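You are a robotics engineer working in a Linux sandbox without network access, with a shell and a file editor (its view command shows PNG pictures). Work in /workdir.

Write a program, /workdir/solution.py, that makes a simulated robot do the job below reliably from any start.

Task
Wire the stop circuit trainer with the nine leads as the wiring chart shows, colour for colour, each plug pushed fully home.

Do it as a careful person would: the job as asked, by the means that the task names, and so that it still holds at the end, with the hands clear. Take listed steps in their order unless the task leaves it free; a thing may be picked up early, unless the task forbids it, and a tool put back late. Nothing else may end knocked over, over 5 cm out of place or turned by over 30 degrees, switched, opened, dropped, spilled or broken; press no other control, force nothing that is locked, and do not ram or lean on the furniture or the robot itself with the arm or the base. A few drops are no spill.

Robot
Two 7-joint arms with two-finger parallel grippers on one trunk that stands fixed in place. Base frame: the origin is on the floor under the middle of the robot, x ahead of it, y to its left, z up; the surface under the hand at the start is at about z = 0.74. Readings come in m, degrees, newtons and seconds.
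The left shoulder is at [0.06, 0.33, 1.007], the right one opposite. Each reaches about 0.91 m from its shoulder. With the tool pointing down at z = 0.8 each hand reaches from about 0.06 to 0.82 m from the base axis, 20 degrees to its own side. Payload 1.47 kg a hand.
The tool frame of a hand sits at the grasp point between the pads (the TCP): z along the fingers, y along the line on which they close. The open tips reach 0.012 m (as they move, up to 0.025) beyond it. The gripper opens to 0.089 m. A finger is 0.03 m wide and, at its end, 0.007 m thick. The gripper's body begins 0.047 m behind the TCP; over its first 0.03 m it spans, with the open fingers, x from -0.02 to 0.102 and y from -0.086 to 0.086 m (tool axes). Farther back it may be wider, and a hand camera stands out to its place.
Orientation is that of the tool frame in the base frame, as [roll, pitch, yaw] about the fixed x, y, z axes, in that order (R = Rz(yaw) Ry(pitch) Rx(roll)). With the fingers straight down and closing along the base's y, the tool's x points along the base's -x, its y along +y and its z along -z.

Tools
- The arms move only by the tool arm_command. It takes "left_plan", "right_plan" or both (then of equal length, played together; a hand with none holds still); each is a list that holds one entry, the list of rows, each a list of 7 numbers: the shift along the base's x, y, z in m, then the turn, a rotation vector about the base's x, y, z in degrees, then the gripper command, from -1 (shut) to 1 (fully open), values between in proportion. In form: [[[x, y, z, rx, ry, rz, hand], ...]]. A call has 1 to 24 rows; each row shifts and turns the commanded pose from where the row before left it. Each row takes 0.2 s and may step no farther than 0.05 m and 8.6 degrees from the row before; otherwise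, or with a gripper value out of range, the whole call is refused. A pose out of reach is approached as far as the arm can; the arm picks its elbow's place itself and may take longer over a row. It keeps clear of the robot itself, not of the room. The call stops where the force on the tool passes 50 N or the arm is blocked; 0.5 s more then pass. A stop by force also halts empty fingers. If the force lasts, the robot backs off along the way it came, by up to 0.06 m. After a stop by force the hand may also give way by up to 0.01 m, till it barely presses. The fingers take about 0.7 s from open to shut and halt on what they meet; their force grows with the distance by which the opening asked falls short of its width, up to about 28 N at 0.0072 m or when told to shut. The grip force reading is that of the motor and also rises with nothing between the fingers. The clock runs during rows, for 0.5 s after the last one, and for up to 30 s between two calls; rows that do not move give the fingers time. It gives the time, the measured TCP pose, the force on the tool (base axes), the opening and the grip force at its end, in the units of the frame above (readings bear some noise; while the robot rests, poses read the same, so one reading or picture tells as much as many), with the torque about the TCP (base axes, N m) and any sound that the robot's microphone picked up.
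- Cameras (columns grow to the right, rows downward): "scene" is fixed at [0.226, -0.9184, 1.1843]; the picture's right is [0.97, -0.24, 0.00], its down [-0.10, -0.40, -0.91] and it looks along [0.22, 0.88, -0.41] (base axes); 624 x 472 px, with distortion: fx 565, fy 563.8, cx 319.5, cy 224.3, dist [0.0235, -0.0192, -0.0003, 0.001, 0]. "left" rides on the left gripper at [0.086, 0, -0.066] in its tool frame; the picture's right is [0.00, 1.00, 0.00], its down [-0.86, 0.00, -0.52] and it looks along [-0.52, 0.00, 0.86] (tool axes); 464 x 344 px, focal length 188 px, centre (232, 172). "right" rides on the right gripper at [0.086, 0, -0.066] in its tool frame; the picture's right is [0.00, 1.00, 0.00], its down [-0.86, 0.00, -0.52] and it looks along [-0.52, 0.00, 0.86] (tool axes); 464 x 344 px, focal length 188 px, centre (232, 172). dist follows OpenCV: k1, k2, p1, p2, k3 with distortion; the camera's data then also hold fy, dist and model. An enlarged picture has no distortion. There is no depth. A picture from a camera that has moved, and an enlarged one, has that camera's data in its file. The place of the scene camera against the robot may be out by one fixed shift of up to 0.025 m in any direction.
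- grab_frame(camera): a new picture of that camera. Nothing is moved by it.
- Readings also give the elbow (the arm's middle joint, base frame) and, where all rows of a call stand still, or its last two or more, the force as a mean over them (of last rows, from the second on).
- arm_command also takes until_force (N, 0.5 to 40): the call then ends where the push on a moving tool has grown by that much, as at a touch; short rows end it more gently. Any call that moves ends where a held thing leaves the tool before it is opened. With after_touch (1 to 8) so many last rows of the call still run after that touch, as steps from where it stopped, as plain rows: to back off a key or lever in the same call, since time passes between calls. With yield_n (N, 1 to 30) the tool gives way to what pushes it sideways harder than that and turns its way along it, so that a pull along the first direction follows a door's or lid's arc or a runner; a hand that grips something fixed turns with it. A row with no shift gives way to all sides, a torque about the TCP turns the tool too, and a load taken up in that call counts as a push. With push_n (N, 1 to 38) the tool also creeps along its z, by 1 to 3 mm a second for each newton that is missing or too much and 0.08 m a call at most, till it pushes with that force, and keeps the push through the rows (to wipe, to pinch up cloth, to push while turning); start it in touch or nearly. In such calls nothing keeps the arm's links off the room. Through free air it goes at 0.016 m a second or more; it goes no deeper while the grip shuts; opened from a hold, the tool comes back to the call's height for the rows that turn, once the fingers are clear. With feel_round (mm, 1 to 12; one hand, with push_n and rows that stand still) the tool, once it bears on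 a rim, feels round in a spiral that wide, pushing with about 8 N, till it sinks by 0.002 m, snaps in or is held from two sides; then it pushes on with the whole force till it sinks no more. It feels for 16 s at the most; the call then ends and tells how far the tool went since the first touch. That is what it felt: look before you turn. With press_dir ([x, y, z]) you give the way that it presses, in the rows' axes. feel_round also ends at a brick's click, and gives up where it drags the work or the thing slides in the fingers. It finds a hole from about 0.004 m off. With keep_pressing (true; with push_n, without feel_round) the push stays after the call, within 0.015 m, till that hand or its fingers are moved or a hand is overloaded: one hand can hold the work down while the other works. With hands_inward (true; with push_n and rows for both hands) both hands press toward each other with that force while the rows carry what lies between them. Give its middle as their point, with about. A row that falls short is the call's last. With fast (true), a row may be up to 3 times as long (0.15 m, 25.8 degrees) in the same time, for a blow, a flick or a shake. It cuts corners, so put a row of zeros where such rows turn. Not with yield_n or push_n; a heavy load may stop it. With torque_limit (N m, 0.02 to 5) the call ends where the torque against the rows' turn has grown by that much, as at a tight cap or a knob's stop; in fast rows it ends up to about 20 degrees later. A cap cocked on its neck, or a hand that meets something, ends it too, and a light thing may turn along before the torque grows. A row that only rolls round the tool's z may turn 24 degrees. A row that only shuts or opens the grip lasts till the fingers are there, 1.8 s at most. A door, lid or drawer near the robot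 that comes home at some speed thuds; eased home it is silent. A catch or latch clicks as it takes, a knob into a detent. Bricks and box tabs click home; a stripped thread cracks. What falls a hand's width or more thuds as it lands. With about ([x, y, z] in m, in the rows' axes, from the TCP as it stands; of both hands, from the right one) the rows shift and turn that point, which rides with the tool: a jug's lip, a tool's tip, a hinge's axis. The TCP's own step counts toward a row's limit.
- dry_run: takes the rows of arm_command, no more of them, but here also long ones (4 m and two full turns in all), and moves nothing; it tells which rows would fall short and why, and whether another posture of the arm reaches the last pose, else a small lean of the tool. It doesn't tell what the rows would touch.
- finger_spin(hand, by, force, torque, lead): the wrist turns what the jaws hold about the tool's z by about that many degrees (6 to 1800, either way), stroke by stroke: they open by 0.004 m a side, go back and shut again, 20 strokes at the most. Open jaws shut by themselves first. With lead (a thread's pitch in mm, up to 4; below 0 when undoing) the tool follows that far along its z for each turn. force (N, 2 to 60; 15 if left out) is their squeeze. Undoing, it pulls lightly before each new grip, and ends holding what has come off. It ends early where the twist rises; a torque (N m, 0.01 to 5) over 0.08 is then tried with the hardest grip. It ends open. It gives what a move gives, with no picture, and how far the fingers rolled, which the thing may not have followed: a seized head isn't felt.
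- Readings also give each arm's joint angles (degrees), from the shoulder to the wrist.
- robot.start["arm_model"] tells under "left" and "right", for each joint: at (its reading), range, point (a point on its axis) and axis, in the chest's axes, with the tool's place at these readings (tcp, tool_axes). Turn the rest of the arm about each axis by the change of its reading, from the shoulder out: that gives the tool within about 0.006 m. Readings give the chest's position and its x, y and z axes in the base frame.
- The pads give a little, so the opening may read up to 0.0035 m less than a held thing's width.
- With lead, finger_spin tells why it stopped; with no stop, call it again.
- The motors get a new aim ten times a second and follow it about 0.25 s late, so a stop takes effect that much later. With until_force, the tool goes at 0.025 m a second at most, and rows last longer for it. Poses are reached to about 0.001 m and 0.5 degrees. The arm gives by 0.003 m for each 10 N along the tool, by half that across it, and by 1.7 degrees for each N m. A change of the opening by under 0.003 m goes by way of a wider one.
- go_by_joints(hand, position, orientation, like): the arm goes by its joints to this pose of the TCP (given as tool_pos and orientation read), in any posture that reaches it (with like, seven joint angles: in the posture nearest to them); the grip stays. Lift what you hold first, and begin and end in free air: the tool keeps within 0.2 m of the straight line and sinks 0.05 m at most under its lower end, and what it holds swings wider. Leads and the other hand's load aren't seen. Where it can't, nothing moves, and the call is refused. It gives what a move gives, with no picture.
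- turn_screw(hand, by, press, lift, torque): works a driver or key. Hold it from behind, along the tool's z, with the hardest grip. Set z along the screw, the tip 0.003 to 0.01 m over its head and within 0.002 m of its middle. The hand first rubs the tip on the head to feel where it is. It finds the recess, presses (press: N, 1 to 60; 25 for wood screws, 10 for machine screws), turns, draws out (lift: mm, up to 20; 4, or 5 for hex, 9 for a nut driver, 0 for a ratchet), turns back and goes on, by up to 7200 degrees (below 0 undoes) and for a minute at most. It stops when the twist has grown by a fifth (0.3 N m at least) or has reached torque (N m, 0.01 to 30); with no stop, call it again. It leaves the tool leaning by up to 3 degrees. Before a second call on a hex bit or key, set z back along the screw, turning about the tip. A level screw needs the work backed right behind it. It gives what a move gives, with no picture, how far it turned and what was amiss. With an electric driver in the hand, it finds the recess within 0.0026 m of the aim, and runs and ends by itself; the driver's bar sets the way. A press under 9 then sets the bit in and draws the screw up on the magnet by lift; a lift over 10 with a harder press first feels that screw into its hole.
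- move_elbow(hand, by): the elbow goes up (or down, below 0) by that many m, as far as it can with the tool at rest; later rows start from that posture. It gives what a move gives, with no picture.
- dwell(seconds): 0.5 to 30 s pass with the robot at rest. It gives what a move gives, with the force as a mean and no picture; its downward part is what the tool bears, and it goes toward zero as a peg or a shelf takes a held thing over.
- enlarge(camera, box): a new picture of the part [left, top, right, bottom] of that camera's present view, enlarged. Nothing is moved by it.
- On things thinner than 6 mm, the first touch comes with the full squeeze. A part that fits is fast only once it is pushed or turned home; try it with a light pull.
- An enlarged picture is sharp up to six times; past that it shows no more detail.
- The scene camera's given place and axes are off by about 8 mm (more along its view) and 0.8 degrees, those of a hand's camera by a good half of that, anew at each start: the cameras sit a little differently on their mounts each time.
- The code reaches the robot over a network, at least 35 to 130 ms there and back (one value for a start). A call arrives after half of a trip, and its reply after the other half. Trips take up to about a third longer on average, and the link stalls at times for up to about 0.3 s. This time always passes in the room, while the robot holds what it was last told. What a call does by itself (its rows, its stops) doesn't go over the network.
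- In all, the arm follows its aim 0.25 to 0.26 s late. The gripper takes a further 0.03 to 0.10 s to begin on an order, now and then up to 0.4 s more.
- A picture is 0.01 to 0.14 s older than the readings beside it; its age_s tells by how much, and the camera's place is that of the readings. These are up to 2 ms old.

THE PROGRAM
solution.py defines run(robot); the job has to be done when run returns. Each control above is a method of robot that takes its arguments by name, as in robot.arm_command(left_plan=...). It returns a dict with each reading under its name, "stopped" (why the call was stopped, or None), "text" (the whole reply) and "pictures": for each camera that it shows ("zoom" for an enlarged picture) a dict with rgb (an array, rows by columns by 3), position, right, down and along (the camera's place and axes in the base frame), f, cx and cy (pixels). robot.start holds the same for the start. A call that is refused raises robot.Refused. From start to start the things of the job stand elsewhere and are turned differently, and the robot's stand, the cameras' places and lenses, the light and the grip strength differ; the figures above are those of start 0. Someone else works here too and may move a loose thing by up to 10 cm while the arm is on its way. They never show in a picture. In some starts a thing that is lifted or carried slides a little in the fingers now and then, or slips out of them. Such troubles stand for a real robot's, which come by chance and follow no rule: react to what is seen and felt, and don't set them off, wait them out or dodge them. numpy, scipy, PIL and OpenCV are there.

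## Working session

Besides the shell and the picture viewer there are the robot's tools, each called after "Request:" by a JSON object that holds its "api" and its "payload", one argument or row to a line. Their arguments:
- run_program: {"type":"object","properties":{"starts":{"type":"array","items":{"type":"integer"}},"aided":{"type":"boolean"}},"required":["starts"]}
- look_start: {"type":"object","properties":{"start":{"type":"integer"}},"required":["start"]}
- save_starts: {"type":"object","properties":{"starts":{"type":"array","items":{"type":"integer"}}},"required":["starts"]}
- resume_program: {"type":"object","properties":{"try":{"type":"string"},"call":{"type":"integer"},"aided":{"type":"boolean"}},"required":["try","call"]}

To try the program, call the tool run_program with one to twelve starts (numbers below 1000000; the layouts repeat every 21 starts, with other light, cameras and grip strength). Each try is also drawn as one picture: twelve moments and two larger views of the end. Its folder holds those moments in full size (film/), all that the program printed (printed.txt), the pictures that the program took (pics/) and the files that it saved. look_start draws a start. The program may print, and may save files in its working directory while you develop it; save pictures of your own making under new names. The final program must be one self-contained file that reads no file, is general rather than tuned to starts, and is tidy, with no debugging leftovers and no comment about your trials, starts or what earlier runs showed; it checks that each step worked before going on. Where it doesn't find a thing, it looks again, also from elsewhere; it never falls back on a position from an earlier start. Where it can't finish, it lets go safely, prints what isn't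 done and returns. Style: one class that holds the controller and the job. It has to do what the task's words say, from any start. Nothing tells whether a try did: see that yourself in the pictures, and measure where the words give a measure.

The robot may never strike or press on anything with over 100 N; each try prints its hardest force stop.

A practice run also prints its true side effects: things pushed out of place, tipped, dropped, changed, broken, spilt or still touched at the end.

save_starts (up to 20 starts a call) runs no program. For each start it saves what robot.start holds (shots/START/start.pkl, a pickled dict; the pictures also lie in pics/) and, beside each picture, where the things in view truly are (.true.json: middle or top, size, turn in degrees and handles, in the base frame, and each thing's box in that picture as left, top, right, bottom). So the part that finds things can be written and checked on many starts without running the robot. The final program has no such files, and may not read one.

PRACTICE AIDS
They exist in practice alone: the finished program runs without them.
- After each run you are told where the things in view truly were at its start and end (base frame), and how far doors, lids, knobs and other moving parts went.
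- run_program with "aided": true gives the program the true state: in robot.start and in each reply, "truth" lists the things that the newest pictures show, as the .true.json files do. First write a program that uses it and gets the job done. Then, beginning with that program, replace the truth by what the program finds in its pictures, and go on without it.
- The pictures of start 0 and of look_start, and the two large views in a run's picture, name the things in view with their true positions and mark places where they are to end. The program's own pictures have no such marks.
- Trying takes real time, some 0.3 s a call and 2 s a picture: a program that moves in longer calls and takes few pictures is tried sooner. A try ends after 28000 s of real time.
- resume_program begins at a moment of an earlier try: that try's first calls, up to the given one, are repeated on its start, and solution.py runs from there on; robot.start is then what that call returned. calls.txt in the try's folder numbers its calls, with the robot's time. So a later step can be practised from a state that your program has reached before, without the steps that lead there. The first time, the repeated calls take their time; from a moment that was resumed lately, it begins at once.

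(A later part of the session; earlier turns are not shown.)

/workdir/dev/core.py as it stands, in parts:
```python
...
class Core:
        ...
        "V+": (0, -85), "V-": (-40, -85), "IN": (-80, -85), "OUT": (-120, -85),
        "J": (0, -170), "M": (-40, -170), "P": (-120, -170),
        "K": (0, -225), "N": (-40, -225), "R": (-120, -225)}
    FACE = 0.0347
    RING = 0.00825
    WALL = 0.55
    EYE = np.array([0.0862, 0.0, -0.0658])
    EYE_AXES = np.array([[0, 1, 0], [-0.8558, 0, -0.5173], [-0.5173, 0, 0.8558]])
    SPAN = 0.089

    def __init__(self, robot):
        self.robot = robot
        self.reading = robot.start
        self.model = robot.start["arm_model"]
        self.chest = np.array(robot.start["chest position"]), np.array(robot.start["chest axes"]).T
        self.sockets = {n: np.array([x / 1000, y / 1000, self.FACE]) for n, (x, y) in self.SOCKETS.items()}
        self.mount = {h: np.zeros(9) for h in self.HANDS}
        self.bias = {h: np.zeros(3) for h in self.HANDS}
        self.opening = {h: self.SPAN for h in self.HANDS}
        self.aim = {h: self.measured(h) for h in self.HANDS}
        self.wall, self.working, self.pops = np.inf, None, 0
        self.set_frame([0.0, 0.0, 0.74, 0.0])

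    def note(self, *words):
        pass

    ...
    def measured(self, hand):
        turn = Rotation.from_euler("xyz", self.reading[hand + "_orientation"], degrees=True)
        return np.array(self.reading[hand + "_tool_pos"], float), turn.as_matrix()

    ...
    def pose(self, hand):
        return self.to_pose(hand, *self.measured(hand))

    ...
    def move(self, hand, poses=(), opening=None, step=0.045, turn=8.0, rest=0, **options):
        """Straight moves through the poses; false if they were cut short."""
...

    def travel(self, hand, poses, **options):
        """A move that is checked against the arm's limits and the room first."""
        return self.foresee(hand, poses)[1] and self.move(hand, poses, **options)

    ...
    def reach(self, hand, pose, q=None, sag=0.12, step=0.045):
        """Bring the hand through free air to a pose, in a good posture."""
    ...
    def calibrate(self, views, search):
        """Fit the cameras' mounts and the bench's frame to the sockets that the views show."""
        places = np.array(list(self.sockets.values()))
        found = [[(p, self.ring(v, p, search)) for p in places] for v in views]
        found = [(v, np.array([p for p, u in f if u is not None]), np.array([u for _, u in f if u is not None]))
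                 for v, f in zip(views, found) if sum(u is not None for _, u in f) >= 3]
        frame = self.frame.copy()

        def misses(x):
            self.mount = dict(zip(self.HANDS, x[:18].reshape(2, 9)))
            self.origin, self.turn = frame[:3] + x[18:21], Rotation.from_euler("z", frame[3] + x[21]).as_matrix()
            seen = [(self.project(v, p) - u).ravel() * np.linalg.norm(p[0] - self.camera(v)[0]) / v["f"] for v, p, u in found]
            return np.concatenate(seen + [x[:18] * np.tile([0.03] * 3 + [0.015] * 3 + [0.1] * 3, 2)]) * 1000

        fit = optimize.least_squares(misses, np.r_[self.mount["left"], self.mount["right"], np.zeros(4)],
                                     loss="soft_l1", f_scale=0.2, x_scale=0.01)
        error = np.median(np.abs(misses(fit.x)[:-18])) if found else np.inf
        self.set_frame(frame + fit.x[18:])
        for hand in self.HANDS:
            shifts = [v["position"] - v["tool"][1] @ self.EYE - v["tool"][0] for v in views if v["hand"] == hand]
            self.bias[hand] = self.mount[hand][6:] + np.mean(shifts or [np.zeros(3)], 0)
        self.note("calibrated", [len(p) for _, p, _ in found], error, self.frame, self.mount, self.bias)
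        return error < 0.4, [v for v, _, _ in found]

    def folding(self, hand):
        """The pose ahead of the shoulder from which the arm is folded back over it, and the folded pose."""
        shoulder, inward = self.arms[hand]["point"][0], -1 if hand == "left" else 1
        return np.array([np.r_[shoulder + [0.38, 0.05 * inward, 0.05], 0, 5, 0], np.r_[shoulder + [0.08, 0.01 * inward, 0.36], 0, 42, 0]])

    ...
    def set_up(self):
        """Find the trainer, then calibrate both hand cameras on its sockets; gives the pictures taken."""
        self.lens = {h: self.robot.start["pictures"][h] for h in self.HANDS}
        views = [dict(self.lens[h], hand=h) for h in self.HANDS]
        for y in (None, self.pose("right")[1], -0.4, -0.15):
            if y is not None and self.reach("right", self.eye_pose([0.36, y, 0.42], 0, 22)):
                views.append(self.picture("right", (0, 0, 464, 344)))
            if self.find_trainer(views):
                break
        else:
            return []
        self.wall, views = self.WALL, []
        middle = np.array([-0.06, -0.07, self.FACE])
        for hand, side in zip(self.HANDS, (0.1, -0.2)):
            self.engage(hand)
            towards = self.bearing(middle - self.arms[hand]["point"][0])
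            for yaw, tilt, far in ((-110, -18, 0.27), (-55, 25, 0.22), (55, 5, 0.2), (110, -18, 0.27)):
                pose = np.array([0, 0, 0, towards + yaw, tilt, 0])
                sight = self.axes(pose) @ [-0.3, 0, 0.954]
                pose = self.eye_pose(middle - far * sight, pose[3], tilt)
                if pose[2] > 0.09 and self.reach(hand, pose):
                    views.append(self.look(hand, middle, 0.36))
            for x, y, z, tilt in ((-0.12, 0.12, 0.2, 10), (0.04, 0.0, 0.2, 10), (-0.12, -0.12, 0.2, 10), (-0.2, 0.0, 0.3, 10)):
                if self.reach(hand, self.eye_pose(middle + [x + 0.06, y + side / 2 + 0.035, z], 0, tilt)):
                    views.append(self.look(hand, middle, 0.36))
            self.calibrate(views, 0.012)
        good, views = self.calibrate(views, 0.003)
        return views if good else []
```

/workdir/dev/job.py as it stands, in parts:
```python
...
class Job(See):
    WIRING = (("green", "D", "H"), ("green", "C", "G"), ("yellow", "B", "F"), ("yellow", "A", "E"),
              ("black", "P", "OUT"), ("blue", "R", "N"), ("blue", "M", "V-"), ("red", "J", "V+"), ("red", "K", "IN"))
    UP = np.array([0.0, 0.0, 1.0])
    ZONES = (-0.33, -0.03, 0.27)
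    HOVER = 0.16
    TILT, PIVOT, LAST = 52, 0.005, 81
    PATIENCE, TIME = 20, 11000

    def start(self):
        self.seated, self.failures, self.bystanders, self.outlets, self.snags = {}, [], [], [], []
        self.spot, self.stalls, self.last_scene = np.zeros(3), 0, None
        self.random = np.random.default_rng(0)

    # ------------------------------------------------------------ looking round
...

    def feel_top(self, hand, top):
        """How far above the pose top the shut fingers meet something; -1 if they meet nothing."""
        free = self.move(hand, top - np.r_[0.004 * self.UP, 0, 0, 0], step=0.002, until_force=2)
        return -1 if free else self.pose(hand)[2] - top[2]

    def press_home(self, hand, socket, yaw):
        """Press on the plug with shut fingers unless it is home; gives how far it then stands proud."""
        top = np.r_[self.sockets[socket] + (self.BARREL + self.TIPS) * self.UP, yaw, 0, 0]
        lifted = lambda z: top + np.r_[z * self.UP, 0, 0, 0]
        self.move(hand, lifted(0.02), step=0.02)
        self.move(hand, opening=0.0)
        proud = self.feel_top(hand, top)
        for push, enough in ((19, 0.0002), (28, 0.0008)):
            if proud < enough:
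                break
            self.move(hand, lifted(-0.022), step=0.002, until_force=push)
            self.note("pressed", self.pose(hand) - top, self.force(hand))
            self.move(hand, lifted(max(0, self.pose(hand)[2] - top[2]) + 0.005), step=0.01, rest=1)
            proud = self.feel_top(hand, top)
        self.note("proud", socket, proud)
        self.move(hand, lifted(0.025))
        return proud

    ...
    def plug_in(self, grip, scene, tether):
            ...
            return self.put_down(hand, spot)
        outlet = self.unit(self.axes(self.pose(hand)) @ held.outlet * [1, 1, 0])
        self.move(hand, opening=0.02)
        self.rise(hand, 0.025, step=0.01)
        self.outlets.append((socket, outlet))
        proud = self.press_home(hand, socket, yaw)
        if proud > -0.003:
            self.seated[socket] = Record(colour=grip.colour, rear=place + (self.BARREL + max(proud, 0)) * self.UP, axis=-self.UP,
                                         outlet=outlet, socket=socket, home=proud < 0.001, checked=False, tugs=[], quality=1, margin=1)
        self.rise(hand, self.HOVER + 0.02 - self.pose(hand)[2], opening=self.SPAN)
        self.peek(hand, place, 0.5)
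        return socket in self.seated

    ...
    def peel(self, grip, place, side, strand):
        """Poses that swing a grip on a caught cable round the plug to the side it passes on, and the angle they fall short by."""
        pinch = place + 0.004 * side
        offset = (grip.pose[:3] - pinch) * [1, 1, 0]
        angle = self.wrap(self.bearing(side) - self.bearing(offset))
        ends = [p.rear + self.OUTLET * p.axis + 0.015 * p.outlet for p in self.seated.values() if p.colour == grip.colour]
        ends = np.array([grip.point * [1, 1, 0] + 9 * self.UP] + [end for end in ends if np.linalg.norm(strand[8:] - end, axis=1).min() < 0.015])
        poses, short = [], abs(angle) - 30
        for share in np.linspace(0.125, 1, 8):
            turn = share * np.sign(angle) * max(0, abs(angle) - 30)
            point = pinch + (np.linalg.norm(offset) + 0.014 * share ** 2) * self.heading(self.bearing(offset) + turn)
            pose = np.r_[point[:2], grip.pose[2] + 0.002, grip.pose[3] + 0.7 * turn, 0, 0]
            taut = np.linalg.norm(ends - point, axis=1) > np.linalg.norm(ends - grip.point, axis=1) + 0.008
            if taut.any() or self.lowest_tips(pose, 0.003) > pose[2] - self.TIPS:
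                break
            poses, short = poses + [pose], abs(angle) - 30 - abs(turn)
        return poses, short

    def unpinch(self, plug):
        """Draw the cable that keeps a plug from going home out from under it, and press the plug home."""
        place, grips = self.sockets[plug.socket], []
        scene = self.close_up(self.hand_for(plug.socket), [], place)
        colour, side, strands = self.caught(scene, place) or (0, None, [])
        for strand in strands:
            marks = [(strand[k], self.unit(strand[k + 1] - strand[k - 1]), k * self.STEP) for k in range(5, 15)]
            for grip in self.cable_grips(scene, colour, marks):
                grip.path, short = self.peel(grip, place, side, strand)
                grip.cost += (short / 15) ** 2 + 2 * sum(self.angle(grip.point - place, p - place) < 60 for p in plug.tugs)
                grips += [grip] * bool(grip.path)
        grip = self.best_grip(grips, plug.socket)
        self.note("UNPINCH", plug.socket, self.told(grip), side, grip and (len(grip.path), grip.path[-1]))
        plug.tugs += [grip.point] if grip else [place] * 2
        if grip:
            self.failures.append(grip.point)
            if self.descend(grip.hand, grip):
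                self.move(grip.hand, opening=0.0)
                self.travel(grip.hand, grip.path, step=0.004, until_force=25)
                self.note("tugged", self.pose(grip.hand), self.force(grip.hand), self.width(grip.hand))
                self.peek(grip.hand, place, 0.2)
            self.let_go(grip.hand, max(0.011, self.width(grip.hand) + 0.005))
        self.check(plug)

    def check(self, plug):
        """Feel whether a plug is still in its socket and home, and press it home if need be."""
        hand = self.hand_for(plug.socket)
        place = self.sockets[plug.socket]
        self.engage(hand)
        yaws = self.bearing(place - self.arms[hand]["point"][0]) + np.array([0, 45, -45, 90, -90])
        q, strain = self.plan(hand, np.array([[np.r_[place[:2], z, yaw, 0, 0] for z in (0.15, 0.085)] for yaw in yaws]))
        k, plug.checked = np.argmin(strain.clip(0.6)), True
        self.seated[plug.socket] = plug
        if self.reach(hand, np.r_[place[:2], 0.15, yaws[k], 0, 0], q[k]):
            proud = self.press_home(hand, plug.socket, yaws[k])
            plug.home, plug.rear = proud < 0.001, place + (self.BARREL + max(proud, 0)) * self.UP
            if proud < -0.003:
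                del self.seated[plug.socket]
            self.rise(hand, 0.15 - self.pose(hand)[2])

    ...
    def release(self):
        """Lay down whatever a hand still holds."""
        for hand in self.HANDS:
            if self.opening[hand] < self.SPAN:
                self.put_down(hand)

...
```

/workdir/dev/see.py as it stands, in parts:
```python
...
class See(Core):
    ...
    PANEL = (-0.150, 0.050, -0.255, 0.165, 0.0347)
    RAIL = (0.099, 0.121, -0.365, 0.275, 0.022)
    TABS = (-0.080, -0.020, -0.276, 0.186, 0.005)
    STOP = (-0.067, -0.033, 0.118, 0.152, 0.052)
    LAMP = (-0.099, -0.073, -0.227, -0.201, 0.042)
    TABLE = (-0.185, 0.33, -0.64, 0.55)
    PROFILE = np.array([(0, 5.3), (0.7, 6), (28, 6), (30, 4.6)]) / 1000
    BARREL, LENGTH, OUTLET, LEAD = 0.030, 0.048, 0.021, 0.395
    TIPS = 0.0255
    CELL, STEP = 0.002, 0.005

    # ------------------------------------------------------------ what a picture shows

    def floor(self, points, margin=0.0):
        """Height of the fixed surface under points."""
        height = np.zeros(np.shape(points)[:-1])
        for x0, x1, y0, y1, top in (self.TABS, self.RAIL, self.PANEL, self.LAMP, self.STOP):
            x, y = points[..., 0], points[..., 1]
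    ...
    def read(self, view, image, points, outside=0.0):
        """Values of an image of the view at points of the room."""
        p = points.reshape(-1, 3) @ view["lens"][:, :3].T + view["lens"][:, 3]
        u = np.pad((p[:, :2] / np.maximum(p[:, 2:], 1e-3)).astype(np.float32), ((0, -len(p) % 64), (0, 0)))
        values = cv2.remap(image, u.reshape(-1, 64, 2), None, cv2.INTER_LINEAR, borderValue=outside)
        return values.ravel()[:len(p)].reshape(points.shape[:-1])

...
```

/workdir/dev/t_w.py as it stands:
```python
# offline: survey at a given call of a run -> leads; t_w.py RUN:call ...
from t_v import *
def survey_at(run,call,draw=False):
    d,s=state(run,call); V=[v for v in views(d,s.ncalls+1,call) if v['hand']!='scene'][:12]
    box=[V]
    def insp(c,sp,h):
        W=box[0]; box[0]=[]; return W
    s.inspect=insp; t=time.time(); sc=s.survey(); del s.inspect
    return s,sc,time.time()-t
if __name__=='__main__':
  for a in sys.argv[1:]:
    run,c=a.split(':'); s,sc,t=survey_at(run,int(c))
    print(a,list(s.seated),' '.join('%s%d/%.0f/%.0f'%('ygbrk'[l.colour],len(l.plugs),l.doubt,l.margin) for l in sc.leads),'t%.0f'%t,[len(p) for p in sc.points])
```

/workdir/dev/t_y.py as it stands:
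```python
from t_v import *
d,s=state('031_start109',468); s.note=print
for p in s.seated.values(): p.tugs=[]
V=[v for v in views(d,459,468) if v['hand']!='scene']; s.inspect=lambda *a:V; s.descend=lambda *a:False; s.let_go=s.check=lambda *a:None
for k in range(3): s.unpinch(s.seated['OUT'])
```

```bash
cd /workdir/dev; python - <<'EOF'
def sub(s,a,b):
    assert s.count(a)==1,(s.count(a),a)
    return s.replace(a,b)
def between(s,a,b,new):
    i=s.index(a); j=s.index(b,i); return s[:i]+new+s[j:]
s=open('job.py').read()
s=sub(s,'''        poses, short = [], abs(angle) - 30
        for share in np.linspace(0.125, 1, 8):''','''        poses, short = [], abs(angle) - 30
        for share in np.linspace(0, 1, 9):''')
s=sub(s,'pose = np.r_[point[:2], grip.pose[2] + 0.002, grip.pose[3] + 0.7 * turn, 0, 0]','pose = np.r_[point[:2], max(grip.pose[2], self.FACE + self.TIPS) + 0.002, grip.pose[3] + 0.7 * turn, 0, 0]')
s=sub(s,'grips += [grip] * bool(grip.path)','grips += [grip] * (len(grip.path) > 1)')
s=between(s,'    def feel_top(self','    def press_home','')
s=sub(s,'for push, enough in ((19, 0.0002), (28, 0.0008)):','for push, enough in ((19, 0.0004), (28, self.HOME)):')
s=s.replace('home=proud < 0.001','home=proud < self.HOME').replace('plug.home, plug.rear = proud < 0.001','plug.home, plug.rear = proud < self.HOME')
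s=sub(s,'    HOVER = 0.16\n','    HOVER, HOME = 0.16, 0.0008\n')
open('job.py','w').write(s)
s=open('see.py').read()
s=sub(s,'    TIPS = 0.0255\n','')
open('see.py','w').write(s)
s=open('core.py').read()
s=sub(s,'    SPAN = 0.089\n','    SPAN, TIPS = 0.089, 0.0255\n')
s=sub(s,'self.wall, self.working, self.pops = np.inf, None, 0','self.wall, self.working, self.pops, self.touches = np.inf, None, 0, {}')
s=sub(s,'''    def travel(self''','''    def feel_top(self, hand, top):
        """How far above the pose top the shut fingers meet something; -1 if they meet nothing."""
        free = self.move(hand, top - [0, 0, 0.005, 0, 0, 0], step=0.002, until_force=2)
        return -1 if free else self.pose(hand)[2] - top[2]

    def travel(self''')
s=sub(s,'''        frame = self.frame.copy()

''','''        frame, shift = self.frame.copy(), {}
        for hand in self.HANDS:
            shifts = [v["position"] - v["tool"][1] @ self.EYE - v["tool"][0] for v in views if v["hand"] == hand]
            shift[hand] = np.mean(shifts or [np.zeros(3)], 0)

''')
s=sub(s,'''            return np.concatenate(seen + [x[:18]''','''            felt = [3 * (z + shift[h][2] + self.mount[h][8] - self.origin[2] - self.FACE - self.TIPS) for h, z in self.touches.items()]
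            return np.concatenate(seen + [felt, x[:18]''')
s=between(s,'''        for hand in self.HANDS:
            shifts = [v["position"] - v["tool"][1] @ self.EYE - v["tool"][0] for v in views if v["hand"] == hand]
            self.bias[hand] =''','        self.note("calibrated"','''        self.bias = {hand: self.mount[hand][6:] + shift[hand] for hand in self.HANDS}
''')
s=sub(s,'''    def folding(self''','''    def feel_face(self, hand):
        """Note at what height the shut fingers meet the panel; the lowest of some places, as a cable may lie on one."""
        heights = []
        for x, y in ((-0.1, 0.035), (-0.03, -0.042), (-0.1, -0.118)):
            top = np.array([x, y, self.FACE + self.TIPS, 0, 0, 0])
            if self.reach(hand, top + [0, 0, 0.07, 0, 0, 0]):
                self.move(hand, opening=0.0)
                if self.move(hand, top + [0, 0, 0.012, 0, 0, 0], until_force=3) and -1 < self.feel_top(hand, top) < 0.005:
                    heights.append(self.measured(hand)[0][2])
                self.move(hand, top + [0, 0, 0.07, 0, 0, 0])
        self.move(hand, opening=self.SPAN)
        self.note("face", hand, np.array(heights) + self.bias[hand][2] - self.origin[2] - self.FACE - self.TIPS)
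        if heights:
            self.touches[hand] = np.mean([z for z in heights if z < min(heights) + 0.0006])

    def folding(self''')
s=sub(s,'''            self.calibrate(views, 0.012)
''','''            if self.calibrate(views, 0.012)[0]:
                self.feel_face(hand)
''')
open('core.py','w').write(s)
EOF
python t_y.py | grep UNP; sed -i "s/031_start109/030_start109/; s/468/469/g; s/459/460/" t_y.py;  python t_y.py | grep UNP; grep -h "calibrated" ../runs/028_start108/log.txt | cut -c1-400; grep -n "def calibrate" -A32 core.py
```

```text
UNPINCH OUT <black cable70 OUT left [-176  -46   28] c3.1+0.0> [0.5   0.866 0.   ] (9, array([ -0.118 ,   0.0007,   0.0622, 286.1663,   0.    ,   0.    ]))
UNPINCH OUT <black cable70 OUT left [-176  -46   28] c12.1+0.0> [0.5   0.866 0.   ] (9, array([ -0.118 ,   0.0007,   0.0622, 286.1663,   0.    ,   0.    ]))
UNPINCH OUT <black cable70 OUT left [-176  -46   28] c21.1+0.0> [0.5   0.866 0.   ] (9, array([ -0.118 ,   0.0007,   0.0622, 286.1663,   0.    ,   0.    ]))
UNPINCH OUT <black cable70 OUT left [-173  -46   32] c6.2+0.0> [0.866 0.5   0.   ] (9, array([ -0.0758,  -0.0125,   0.0622, 265.7861,   0.    ,   0.    ]))
UNPINCH OUT <black cable70 OUT left [-173  -46   32] c15.2+0.0> [0.866 0.5   0.   ] (9, array([ -0.0758,  -0.0125,   0.0622, 265.7861,   0.    ,   0.    ]))
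UNPINCH OUT <black cable30 OUT left [-108 -111   38] c21.9+0.0> [0.866 0.5   0.   ] (2, array([ -0.1032,  -0.1094,   0.0626, -83.993 ,   0.    ,   0.    ]))
[  22   28.5     4] calibrated [16, 11, 16, 14, 5, 16, 8, 5] 0.12299458473988398 [ 0.4801 -0.0458  0.7409  0.0003] {'left': array([-0.0012,  0.0006, -0.0043, -0.0004,  0.0004, -0.0065, -0.    ,  0.    , -0.    ]), 'right': array([ 0.,  0.,  0.,  0., -0., -0.,  0.,  0.,  0.])} {'left': array([ 0.0002, -0.0007,  0.0006]), 'right': array([0., 0., 0.])}
[  47   65.7     6] calibrated [16, 11, 16, 14, 5, 16, 8, 5, 14, 17, 14, 14, 8, 12, 4, 5] 0.10583062534694063 [ 0.4797 -0.0453  0.7404  0.0004] {'left': array([-0.0012,  0.0006, -0.0043, -0.0004,  0.0004, -0.0064, -0.0004,  0.0004, -0.0005]), 'right': array([-0.0031,  0.0033, -0.013 , -0.001 , -0.0014, -0.0019,  0.0004, -0.0004,  0.0005])} {'left': array([-0.0002, -0.0002,  0.0001]), 'right': arra
[  47   65.7     8] calibrated [16, 11, 16, 14, 5, 16, 8, 5, 14, 17, 14, 14, 8, 15, 4, 5] 0.1033293213874773 [ 0.4797 -0.0453  0.7404  0.0003] {'left': array([-0.0012,  0.0006, -0.0043, -0.0004,  0.0004, -0.0064, -0.0004,  0.0004, -0.0005]), 'right': array([-0.0031,  0.0033, -0.013 , -0.0011, -0.0014, -0.0019,  0.0004, -0.0004,  0.0005])} {'left': array([-0.0002, -0.0002,  0.0001]), 'right': array
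433:    def calibrate(self, views, search):
434-        """Fit the cameras' mounts and the bench's frame to the sockets that the views show."""
435-        places = np.array(list(self.sockets.values()))
436-        found = [[(p, self.ring(v, p, search)) for p in places] for v in views]
437-        found = [(v, np.array([p for p, u in f if u is not None]), np.array([u for _, u in f if u is not None]))
438-                 for v, f in zip(views, found) if sum(u is not None for _, u in f) >= 3]
439-        frame, shift = self.frame.copy(), {}
440-        for hand in self.HANDS:
441-            shifts = [v["position"] - v["tool"][1] @ self.EYE - v["tool"][0] for v in views if v["hand"] == hand]
442-            shift[hand] = np.mean(shifts or [np.zeros(3)], 0)
443-
444-        def misses(x):
445-            self.mount = dict(zip(self.HANDS, x[:18].reshape(2, 9)))
446-            self.origin, self.turn = frame[:3] + x[18:21], Rotation.from_euler("z", frame[3] + x[21]).as_matrix()
447-            seen = [(self.project(v, p) - u).ravel() * np.linalg.norm(p[0] - self.camera(v)[0]) / v["f"] for v, p, u in found]
448-            felt = [3 * (z + shift[h][2] + self.mount[h][8] - self.origin[2] - self.FACE - self.TIPS) for h, z in self.touches.items()]
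449-            return np.concatenate(seen + [felt, x[:18] * np.tile([0.03] * 3 + [0.015] * 3 + [0.1] * 3, 2)]) * 1000
450-
451-        fit = optimize.least_squares(misses, np.r_[self.mount["left"], self.mount["right"], np.zeros(4)],
452-                                     loss="soft_l1", f_scale=0.2, x_scale=0.01)
453-        error = np.median(np.abs(misses(fit.x)[:-18])) if found else np.inf
454-        self.set_frame(frame + fit.x[18:])
455-        self.bias = {hand: self.mount[hand][6:] + shift[hand] for hand in self.HANDS}
456-        self.note("calibrated", [len(p) for _, p, _ in found], error, self.frame, self.mount, self.bias)
457-        return error < 0.4, [v for v, _, _ in found]
458-
459-    def feel_face(self, hand):
460-        """Note at what height the shut fingers meet the panel; the lowest of some places, as a cable may lie on one."""
461-        heights = []
462-        for x, y in ((-0.1, 0.035), (-0.03, -0.042), (-0.1, -0.118)):
463-            top = np.array([x, y, self.FACE + self.TIPS, 0, 0, 0])
464-            if self.reach(hand, top + [0, 0, 0.07, 0, 0, 0]):
465-                self.move(hand, opening=0.0)
```

```bash
cd /workdir/dev; sed -i 's/felt = \[3 \* (z/felt = [10 * (z/' core.py; python - <<'EOF'
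import resource
from t_w import *
s,sc,t=survey_at('028_start108',430); print(resource.getrusage(0).ru_maxrss/1e3)
s,sc2,t=survey_at('028_start108',505); print(resource.getrusage(0).ru_maxrss/1e3)
EOF
free -m; python -m pyflakes core.py see.py job.py 2>/dev/null | grep -v "may be undefined\|unable to detect" | head
```

```text
289.92
435.316
               total        used        free      shared  buff/cache   available
Mem:            3987         347        3517          13         353        3640
Swap:              0           0           0
```

Request:
{"api": "run_program", "payload": {
  "starts": [200,201,202,203,204,205,206,207,208,209]
}}

```text
start 200: the program ran to its end; ended at 4051 s after 2426 calls; force stops 1, the hardest at 50 N; side effects: none; picture: runs/033_start200/film.png
truly, at the start (base frame, m): yellow lead middle [0.523, 0.397, 0.746]; yellow plug middle [0.452, 0.468, 0.746], turned 33.0 degrees; yellow plug middle [0.529, 0.418, 0.746], turned -83.0 degrees; yellow lead middle [0.423, 0.355, 0.747]; yellow plug middle [0.5, 0.26, 0.746], turned -12.0 degrees; yellow plug middle [0.471, 0.36, 0.745], turned -120.0 degrees; green lead middle [0.383, 0.266, 0.747]; green plug middle [0.295, 0.297, 0.746], turned 133.0 degrees; green plug middle [0.378, 0.324, 0.746], turned 54.0 degrees; green lead middle [0.484, 0.298, 0.756]; green plug middle [0.547, 0.368, 0.746], turned -168.0 degrees; green plug middle [0.497, 0.148, 0.747], turned 133.0 degrees; black lead middle [0.573, -0.094, 0.755]; black plug middle [0.503, -0.103, 0.747], turned -168.0 degrees; black plug middle [0.544, -0.007, 0.768], turned -90.0 degrees; blue lead middle [0.576, 0.021, 0.758]
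truly, at the end (base frame, m): yellow lead middle [0.372, 0.116, 0.796]; yellow plug middle [0.426, 0.147, 0.781], turned 57.0 degrees; yellow plug middle [0.426, 0.056, 0.781], turned 80.0 degrees; yellow lead middle [0.314, 0.108, 0.805]; yellow plug middle [0.386, 0.054, 0.781], turned 105.0 degrees; yellow plug middle [0.346, 0.147, 0.781], turned 58.0 degrees; green lead middle [0.228, 0.142, 0.755]; green plug middle [0.306, 0.147, 0.781], turned 61.0 degrees; green plug middle [0.306, 0.057, 0.781], turned 59.0 degrees; green lead middle [0.352, 0.133, 0.787]; green plug middle [0.348, 0.059, 0.781], turned 27.0 degrees; green plug middle [0.39, 0.149, 0.781], turned 6.0 degrees; black lead middle [0.273, -0.106, 0.779]; black plug middle [0.307, -0.033, 0.781], turned 141.0 degrees; black plug middle [0.311, -0.119, 0.781], turned -162.0 degrees; blue lead middle [0.402, -0.069, 0.791]
17 seated; wall min 121 cpu 274

start 201: the program ran to its end; ended at 4234 s after 2578 calls; force stops 1, the hardest at 50 N; side effects: none; picture: runs/033_start201/film.png
truly, at the start (base frame, m): yellow lead middle [0.57, 0.276, 0.745]; yellow plug middle [0.541, 0.323, 0.745], turned -33.0 degrees; yellow plug middle [0.619, 0.332, 0.747], turned -123.0 degrees; yellow lead middle [0.627, 0.056, 0.763]; yellow plug middle [0.59, 0.152, 0.746], turned -138.0 degrees; yellow plug middle [0.612, -0.03, 0.747], turned -165.0 degrees; green lead middle [0.479, 0.159, 0.769]; green plug middle [0.451, 0.244, 0.745], turned 51.0 degrees; green plug middle [0.53, 0.238, 0.746], turned 52.0 degrees; green lead middle [0.52, 0.184, 0.756]; green plug middle [0.553, 0.146, 0.745], turned 90.0 degrees; green plug middle [0.601, 0.206, 0.747], turned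 97.0 degrees; black lead middle [0.62, -0.226, 0.759]; black plug middle [0.644, -0.073, 0.768], turned -90.0 degrees; black plug middle [0.576, -0.387, 0.746], turned -27.0 degrees; blue lead middle [0.662, -0.153, 0.756]
truly, at the end (base frame, m): yellow lead middle [0.573, 0.003, 0.776]; yellow plug middle [0.53, 0.05, 0.781], turned -6.0 degrees; yellow plug middle [0.534, -0.042, 0.781], turned -57.0 degrees; yellow lead middle [0.518, 0.004, 0.785]; yellow plug middle [0.45, 0.05, 0.781], turned -6.0 degrees; yellow plug middle [0.486, -0.046, 0.781], turned 100.0 degrees; green lead middle [0.458, 0.01, 0.781]; green plug middle [0.406, -0.044, 0.781], turned 77.0 degrees; green plug middle [0.411, 0.049, 0.781], turned -12.0 degrees; green lead middle [0.441, 0.068, 0.786]; green plug middle [0.489, 0.049, 0.781], turned 16.0 degrees; green plug middle [0.448, -0.041, 0.781], turned 36.0 degrees; black lead middle [0.356, -0.205, 0.778]; black plug middle [0.41, -0.219, 0.781], turned 174.0 degrees; black plug middle [0.407, -0.133, 0.781], turned 135.0 degrees; blue lead middle [0.52, -0.227, 0.783]
18 seated; wall min 113 cpu 269

start 202: the program ran to its end; ended at 4304 s after 2939 calls; force stops 0; side effects: none; picture: runs/033_start202/film.png
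truly, at the start (base frame, m): yellow lead middle [0.709, 0.276, 0.75]; yellow plug middle [0.622, 0.239, 0.746], turned -167.0 degrees; yellow plug middle [0.676, 0.192, 0.746], turned -77.0 degrees; yellow lead middle [0.374, 0.184, 0.75]; yellow plug middle [0.444, 0.107, 0.747], turned -164.0 degrees; yellow plug middle [0.359, 0.219, 0.745], turned -83.0 degrees; green lead middle [0.618, 0.012, 0.749]; green plug middle [0.611, -0.023, 0.764], turned 80.0 degrees; green plug middle [0.615, -0.066, 0.746], turned -17.0 degrees; green lead middle [0.57, -0.029, 0.756]; green plug middle [0.502, 0.097, 0.747], turned 19.0 degrees; green plug middle [0.51, -0.095, 0.747], turned -38.0 degrees; black lead middle [0.537, -0.227, 0.764]; black plug middle [0.499, -0.351, 0.746], turned -77.0 degrees; black plug middle [0.545, -0.157, 0.768], turned -90.0 degrees; blue lead middle [0.658, -0.184, 0.757]
truly, at the end (base frame, m): yellow lead middle [0.447, 0.003, 0.803]; yellow plug middle [0.433, -0.002, 0.781], turned -48.0 degrees; yellow plug middle [0.434, -0.093, 0.781], turned -63.0 degrees; yellow lead middle [0.385, -0.01, 0.792]; yellow plug middle [0.353, -0.002, 0.781], turned -41.0 degrees; yellow plug middle [0.389, -0.091, 0.781], turned 13.0 degrees; green lead middle [0.314, -0.009, 0.783]; green plug middle [0.307, -0.002, 0.781], turned 51.0 degrees; green plug middle [0.307, -0.092, 0.781], turned 52.0 degrees; green lead middle [0.334, -0.038, 0.792]; green plug middle [0.346, -0.096, 0.781], turned 108.0 degrees; green plug middle [0.386, -0.004, 0.781], turned 81.0 degrees; black lead middle [0.271, -0.19, 0.781]; black plug middle [0.306, -0.18, 0.781], turned 98.0 degrees; black plug middle [0.313, -0.261, 0.781], turned -33.0 degrees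; blue lead middle [0.332, -0.286, 0.787]
18 seated; wall min 120 cpu 348

start 203: the program ran to its end; ended at 4694 s after 2846 calls; force stops 0; side effects: none; picture: runs/033_start203/film.png
truly, at the start (base frame, m): yellow lead middle [0.482, 0.362, 0.747]; yellow plug middle [0.435, 0.377, 0.746], turned -7.0 degrees; yellow plug middle [0.471, 0.478, 0.746], turned 132.0 degrees; yellow lead middle [0.555, 0.303, 0.748]; yellow plug middle [0.498, 0.386, 0.746], turned 115.0 degrees; yellow plug middle [0.538, 0.377, 0.747], turned 6.0 degrees; green lead middle [0.683, 0.235, 0.749]; green plug middle [0.679, 0.373, 0.746], turned -12.0 degrees; green plug middle [0.573, 0.108, 0.761], turned -29.0 degrees; green lead middle [0.618, -0.076, 0.755]; green plug middle [0.558, -0.161, 0.747], turned -63.0 degrees; black lead middle [0.598, 0.076, 0.761]; black plug middle [0.555, 0.083, 0.746], turned 165.0 degrees; black plug middle [0.56, -0.019, 0.757], turned 27.0 degrees; blue lead middle [0.665, -0.003, 0.761]; blue plug middle [0.68, -0.026, 0.751], turned 103.0 degrees
truly, at the end (base frame, m): yellow lead middle [0.557, 0.163, 0.772]; yellow plug middle [0.484, 0.197, 0.781], turned -67.0 degrees; yellow plug middle [0.484, 0.104, 0.781], turned -104.0 degrees; yellow lead middle [0.357, 0.128, 0.779]; yellow plug middle [0.436, 0.105, 0.781], turned 86.0 degrees; yellow plug middle [0.397, 0.198, 0.781], turned 49.0 degrees; green lead middle [0.297, 0.189, 0.795]; green plug middle [0.356, 0.197, 0.781], turned 64.0 degrees; green plug middle [0.356, 0.106, 0.781], turned 79.0 degrees; green lead middle [0.456, 0.315, 0.765]; green plug middle [0.548, 0.424, 0.748], turned -11.0 degrees; green plug middle [0.437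, 0.198, 0.781], turned 50.0 degrees; black lead middle [0.329, -0.081, 0.774]; black plug middle [0.358, 0.016, 0.781], turned 156.0 degrees; black plug middle [0.356, -0.064, 0.781], turned 78.0 degrees; blue lead middle [0.403, -0.183, 0.767]
15 seated; wall min 123 cpu 375

start 204: the program ran to its end; ended at 4343 s after 2679 calls; force stops 0; side effects: none; picture: runs/033_start204/film.png
truly, at the start (base frame, m): yellow lead middle [0.532, 0.276, 0.765]; yellow plug middle [0.459, 0.247, 0.746], turned 125.0 degrees; yellow plug middle [0.461, 0.296, 0.746], turned 36.0 degrees; yellow lead middle [0.691, 0.228, 0.748]; yellow plug middle [0.619, 0.281, 0.747], turned 60.0 degrees; yellow plug middle [0.594, 0.147, 0.768], turned -90.0 degrees; green lead middle [0.6, 0.119, 0.765]; green plug middle [0.549, 0.095, 0.745], turned -25.0 degrees; green lead middle [0.612, 0.181, 0.75]; green plug middle [0.62, 0.334, 0.746], turned -47.0 degrees; green plug middle [0.595, 0.012, 0.768], turned -89.0 degrees; black lead middle [0.605, -0.031, 0.763]; black plug middle [0.555, 0.03, 0.746], turned 24.0 degrees; blue lead middle [0.635, -0.334, 0.75]; blue plug middle [0.541, -0.323, 0.747], turned 16.0 degrees; blue plug middle [0.67, -0.419, 0.747], turned -134.0 degrees
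truly, at the end (base frame, m): yellow lead middle [0.433, 0.122, 0.783]; yellow plug middle [0.397, 0.098, 0.781], turned 44.0 degrees; yellow plug middle [0.437, 0.009, 0.781], turned 40.0 degrees; yellow lead middle [0.478, 0.068, 0.789]; yellow plug middle [0.477, 0.008, 0.781], turned 47.0 degrees; yellow plug middle [0.478, 0.099, 0.781], turned 34.0 degrees; green lead middle [0.315, 0.029, 0.785]; green plug middle [0.357, 0.098, 0.781], turned 46.0 degrees; green plug middle [0.356, 0.006, 0.781], turned 79.0 degrees; green lead middle [0.441, 0.022, 0.782]; green plug middle [0.397, 0.008, 0.781], turned 45.0 degrees; green plug middle [0.437, 0.098, 0.781], turned 40.0 degrees; black lead middle [0.298, -0.155, 0.781]; black plug middle [0.356, -0.081, 0.781], turned 110.0 degrees; black plug middle [0.357, -0.168, 0.781], turned 136.0 degrees; blue lead middle [0.412, -0.173, 0.78]
18 seated; wall min 115 cpu 294

start 205: the program ran to its end; ended at 4446 s after 2897 calls; force stops 1, the hardest at 50 N; side effects: none; picture: runs/033_start205/film.png
truly, at the start (base frame, m): yellow lead middle [0.611, 0.205, 0.756]; yellow plug middle [0.553, 0.1, 0.747], turned 45.0 degrees; yellow plug middle [0.548, 0.216, 0.746], turned 83.0 degrees; yellow lead middle [0.535, 0.217, 0.754]; yellow plug middle [0.508, 0.301, 0.746], turned 71.0 degrees; yellow plug middle [0.459, 0.184, 0.747], turned 107.0 degrees; green lead middle [0.585, -0.104, 0.76]; green plug middle [0.548, -0.21, 0.746], turned -169.0 degrees; green plug middle [0.561, -0.022, 0.746], turned -7.0 degrees; green lead middle [0.587, 0.106, 0.762]; green plug middle [0.56, 0.046, 0.745], turned -4.0 degrees; green plug middle [0.517, 0.19, 0.747], turned 7.0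 degrees; black lead middle [0.59, -0.156, 0.767]; black plug middle [0.541, -0.275, 0.764], turned -120.0 degrees; black plug middle [0.595, -0.108, 0.768], turned -91.0 degrees; blue lead middle [0.621, -0.198, 0.755]
truly, at the end (base frame, m): yellow lead middle [0.539, 0.039, 0.77]; yellow plug middle [0.484, 0.046, 0.781], turned -81.0 degrees; yellow plug middle [0.484, -0.043, 0.781], turned -70.0 degrees; yellow lead middle [0.431, 0.008, 0.786]; yellow plug middle [0.437, -0.042, 0.781], turned 51.0 degrees; yellow plug middle [0.396, 0.047, 0.781], turned 62.0 degrees; green lead middle [0.458, 0.006, 0.792]; green plug middle [0.396, -0.044, 0.781], turned 73.0 degrees; green plug middle [0.439, 0.049, 0.781], turned 21.0 degrees; green lead middle [0.364, 0.033, 0.78]; green plug middle [0.356, -0.044, 0.781], turned 78.0 degrees; green plug middle [0.357, 0.048, 0.781], turned 49.0 degrees; black lead middle [0.332, -0.182, 0.789]; black plug middle [0.357, -0.217, 0.781], turned 128.0 degrees; black plug middle [0.356, -0.132, 0.781], turned 116.0 degrees; blue lead middle [0.401, -0.224, 0.8]
18 seated; wall min 123 cpu 325

start 206: the program ran to its end; ended at 3986 s after 2435 calls; force stops 1, the hardest at 50 N; side effects: none; picture: runs/033_start206/film.png
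truly, at the start (base frame, m): yellow lead middle [0.556, 0.029, 0.758]; yellow plug middle [0.504, -0.005, 0.747], turned 55.0 degrees; yellow plug middle [0.501, -0.074, 0.747], turned 40.0 degrees; yellow lead middle [0.585, 0.225, 0.764]; yellow plug middle [0.589, 0.278, 0.745], turned -54.0 degrees; yellow plug middle [0.551, 0.265, 0.746], turned -119.0 degrees; green lead middle [0.382, 0.193, 0.743]; green plug middle [0.354, 0.288, 0.746], turned -24.0 degrees; green plug middle [0.331, 0.238, 0.746], turned 37.0 degrees; green lead middle [0.54, 0.065, 0.757]; green plug middle [0.482, 0.144, 0.746], turned -89.0 degrees; green plug middle [0.544, -0.039, 0.768], turned -90.0 degrees; black lead middle [0.512, -0.058, 0.761]; black plug middle [0.521, 0.083, 0.768], turned 100.0 degrees; black plug middle [0.51, -0.208, 0.747], turned 167.0 degrees; blue lead middle [0.539, -0.156, 0.755]
truly, at the end (base frame, m): yellow lead middle [0.495, -0.03, 0.789]; yellow plug middle [0.434, 0.043, 0.781], turned -126.0 degrees; yellow plug middle [0.434, -0.045, 0.781], turned -97.0 degrees; yellow lead middle [0.421, 0.017, 0.782]; yellow plug middle [0.353, 0.049, 0.781], turned -39.0 degrees; yellow plug middle [0.392, -0.041, 0.781], turned -28.0 degrees; green lead middle [0.274, 0.029, 0.778]; green plug middle [0.306, -0.044, 0.781], turned 74.0 degrees; green plug middle [0.306, 0.048, 0.781], turned 57.0 degrees; green lead middle [0.4, -0.035, 0.785]; green plug middle [0.347, -0.041, 0.781], turned 40.0 degrees; green plug middle [0.391, 0.041, 0.781], turned -170.0 degrees; black lead middle [0.276, -0.195, 0.785]; black plug middle [0.307, -0.218, 0.781], turned 142.0 degrees; black plug middle [0.306, -0.131, 0.781], turned 106.0 degrees; blue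 lead middle [0.366, -0.342, 0.76]
18 seated; wall min 106 cpu 263

start 207: the program ran to its end; ended at 4252 s after 2495 calls; force stops 1, the hardest at 50 N; side effects: none; picture: runs/033_start207/film.png
truly, at the start (base frame, m): yellow lead middle [0.523, 0.248, 0.747]; yellow plug middle [0.545, 0.297, 0.745], turned 66.0 degrees; yellow plug middle [0.504, 0.325, 0.746], turned 159.0 degrees; yellow lead middle [0.629, 0.089, 0.762]; yellow plug middle [0.563, 0.215, 0.747], turned 105.0 degrees; yellow plug middle [0.607, 0.029, 0.745], turned 23.0 degrees; green lead middle [0.619, -0.031, 0.754]; green plug middle [0.613, -0.175, 0.747], turned -177.0 degrees; green plug middle [0.644, 0.029, 0.768], turned -90.0 degrees; green lead middle [0.622, -0.079, 0.751]; green plug middle [0.608, 0.106, 0.747], turned -47.0 degrees; green plug middle [0.608, -0.225, 0.747], turned -64.0 degrees; black lead middle [0.646, 0.024, 0.76]; black plug middle [0.619, 0.165, 0.762], turned -70.0 degrees; black plug middle [0.605, -0.081, 0.746], turned 97.0 degrees; blue lead middle [0.579, -0.401, 0.749]
truly, at the end (base frame, m): yellow lead middle [0.51, 0.057, 0.784]; yellow plug middle [0.527, -0.041, 0.781], turned 38.0 degrees; yellow plug middle [0.534, 0.047, 0.781], turned -63.0 degrees; yellow lead middle [0.467, 0.062, 0.789]; yellow plug middle [0.488, -0.041, 0.781], turned 21.0 degrees; yellow plug middle [0.447, 0.048, 0.781], turned 50.0 degrees; green lead middle [0.389, 0.079, 0.78]; green plug middle [0.409, -0.041, 0.781], turned 19.0 degrees; green plug middle [0.409, 0.049, 0.781], turned 17.0 degrees; green lead middle [0.526, 0.026, 0.786]; green plug middle [0.492, 0.049, 0.781], turned -32.0 degrees; green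 plug middle [0.448, -0.041, 0.781], turned 36.0 degrees; black lead middle [0.373, -0.223, 0.784]; black plug middle [0.406, -0.132, 0.781], turned 119.0 degrees; black plug middle [0.406, -0.214, 0.781], turned 77.0 degrees; blue lead middle [0.408, -0.221, 0.786]
18 seated; wall min 115 cpu 280

start 208: the program ran to its end; ended at 4537 s after 2756 calls; force stops 2, the hardest at 50 N; side effects: none; picture: runs/033_start208/film.png
truly, at the start (base frame, m): yellow lead middle [0.581, 0.45, 0.749]; yellow plug middle [0.473, 0.432, 0.746], turned 159.0 degrees; yellow plug middle [0.53, 0.471, 0.746], turned 73.0 degrees; yellow lead middle [0.708, 0.287, 0.75]; yellow plug middle [0.676, 0.4, 0.746], turned -5.0 degrees; yellow plug middle [0.603, 0.185, 0.747], turned 38.0 degrees; green lead middle [0.512, 0.318, 0.75]; green plug middle [0.489, 0.36, 0.746], turned 18.0 degrees; green plug middle [0.54, 0.375, 0.746], turned -37.0 degrees; green lead middle [0.604, -0.02, 0.75]; green plug middle [0.605, 0.12, 0.748], turned 36.0 degrees; green plug middle [0.557, -0.177, 0.747], turned 119.0 degrees; black lead middle [0.605, 0.078, 0.753]; black plug middle [0.605, 0.249, 0.75], turned -103.0 degrees; black plug middle [0.609, -0.083, 0.747], turned 168.0 degrees; blue lead middle [0.662, -0.102, 0.753]
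truly, at the end (base frame, m): yellow lead middle [0.42, 0.168, 0.786]; yellow plug middle [0.486, 0.106, 0.781], turned 75.0 degrees; yellow plug middle [0.447, 0.198, 0.781], turned 50.0 degrees; yellow lead middle [0.56, 0.186, 0.787]; yellow plug middle [0.533, 0.108, 0.781], turned -52.0 degrees; yellow plug middle [0.533, 0.198, 0.781], turned -50.0 degrees; green lead middle [0.366, 0.148, 0.774]; green plug middle [0.406, 0.106, 0.781], turned 84.0 degrees; green plug middle [0.407, 0.198, 0.781], turned 47.0 degrees; green lead middle [0.423, 0.199, 0.793]; green plug middle [0.487, 0.198, 0.781], turned 42.0 degrees; green plug middle [0.447, 0.108, 0.781], turned 50.0 degrees; black lead middle [0.362, -0.042, 0.767]; black plug middle [0.406, 0.02, 0.781], turned 90.0 degrees; black plug middle [0.406, -0.067, 0.781], turned 115.0 degrees; blue lead middle [0.486, -0.07, 0.788]
18 seated; wall min 123 cpu 339

start 209: the program ran to its end; ended at 4680 s after 2822 calls; force stops 1, the hardest at 50 N; side effects: none; picture: runs/033_start209/film.png
truly, at the start (base frame, m): yellow lead middle [0.559, 0.192, 0.751]; yellow plug middle [0.511, 0.105, 0.747], turned -170.0 degrees; yellow plug middle [0.607, 0.33, 0.746], turned -76.0 degrees; yellow lead middle [0.539, 0.292, 0.757]; yellow plug middle [0.464, 0.321, 0.746], turned 145.0 degrees; yellow plug middle [0.52, 0.377, 0.747], turned -139.0 degrees; green lead middle [0.511, 0.073, 0.763]; green plug middle [0.515, -0.025, 0.764], turned 61.0 degrees; green plug middle [0.503, 0.19, 0.746], turned -113.0 degrees; green lead middle [0.499, 0.152, 0.751]; green plug middle [0.536, 0.215, 0.768], turned 96.0 degrees; green plug middle [0.442, 0.243, 0.747], turned -19.0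 degrees; black lead middle [0.526, -0.107, 0.761]; black plug middle [0.5, 0.055, 0.746], turned 41.0 degrees; black plug middle [0.492, -0.255, 0.747], turned -9.0 degrees; blue lead middle [0.547, -0.264, 0.758]
truly, at the end (base frame, m): yellow lead middle [0.644, 0.338, 0.76]; yellow plug middle [0.592, 0.398, 0.747], turned 72.0 degrees; yellow plug middle [0.623, 0.189, 0.748], turned 94.0 degrees; yellow lead middle [0.328, 0.058, 0.789]; yellow plug middle [0.346, 0.096, 0.781], turned 74.0 degrees; yellow plug middle [0.386, 0.006, 0.781], turned 74.0 degrees; green lead middle [0.256, 0.093, 0.784]; green plug middle [0.307, 0.098, 0.781], turned 45.0 degrees; green plug middle [0.306, 0.006, 0.781], turned 75.0 degrees; green lead middle [0.451, 0.223, 0.77]; green plug middle [0.388, 0.099, 0.781], turned 24.0 degrees; green plug middle [0.477, 0.332, 0.746], turned -62.0 degrees; black lead middle [0.363, -0.13, 0.779]; black plug middle [0.306, -0.08, 0.781], turned 98.0 degrees; black plug middle [0.311, -0.169, 0.781], turned -164.0 degrees; blue lead middle [0.45, -0.499, 0.746]
7 seated; wall min 122 cpu 491
```

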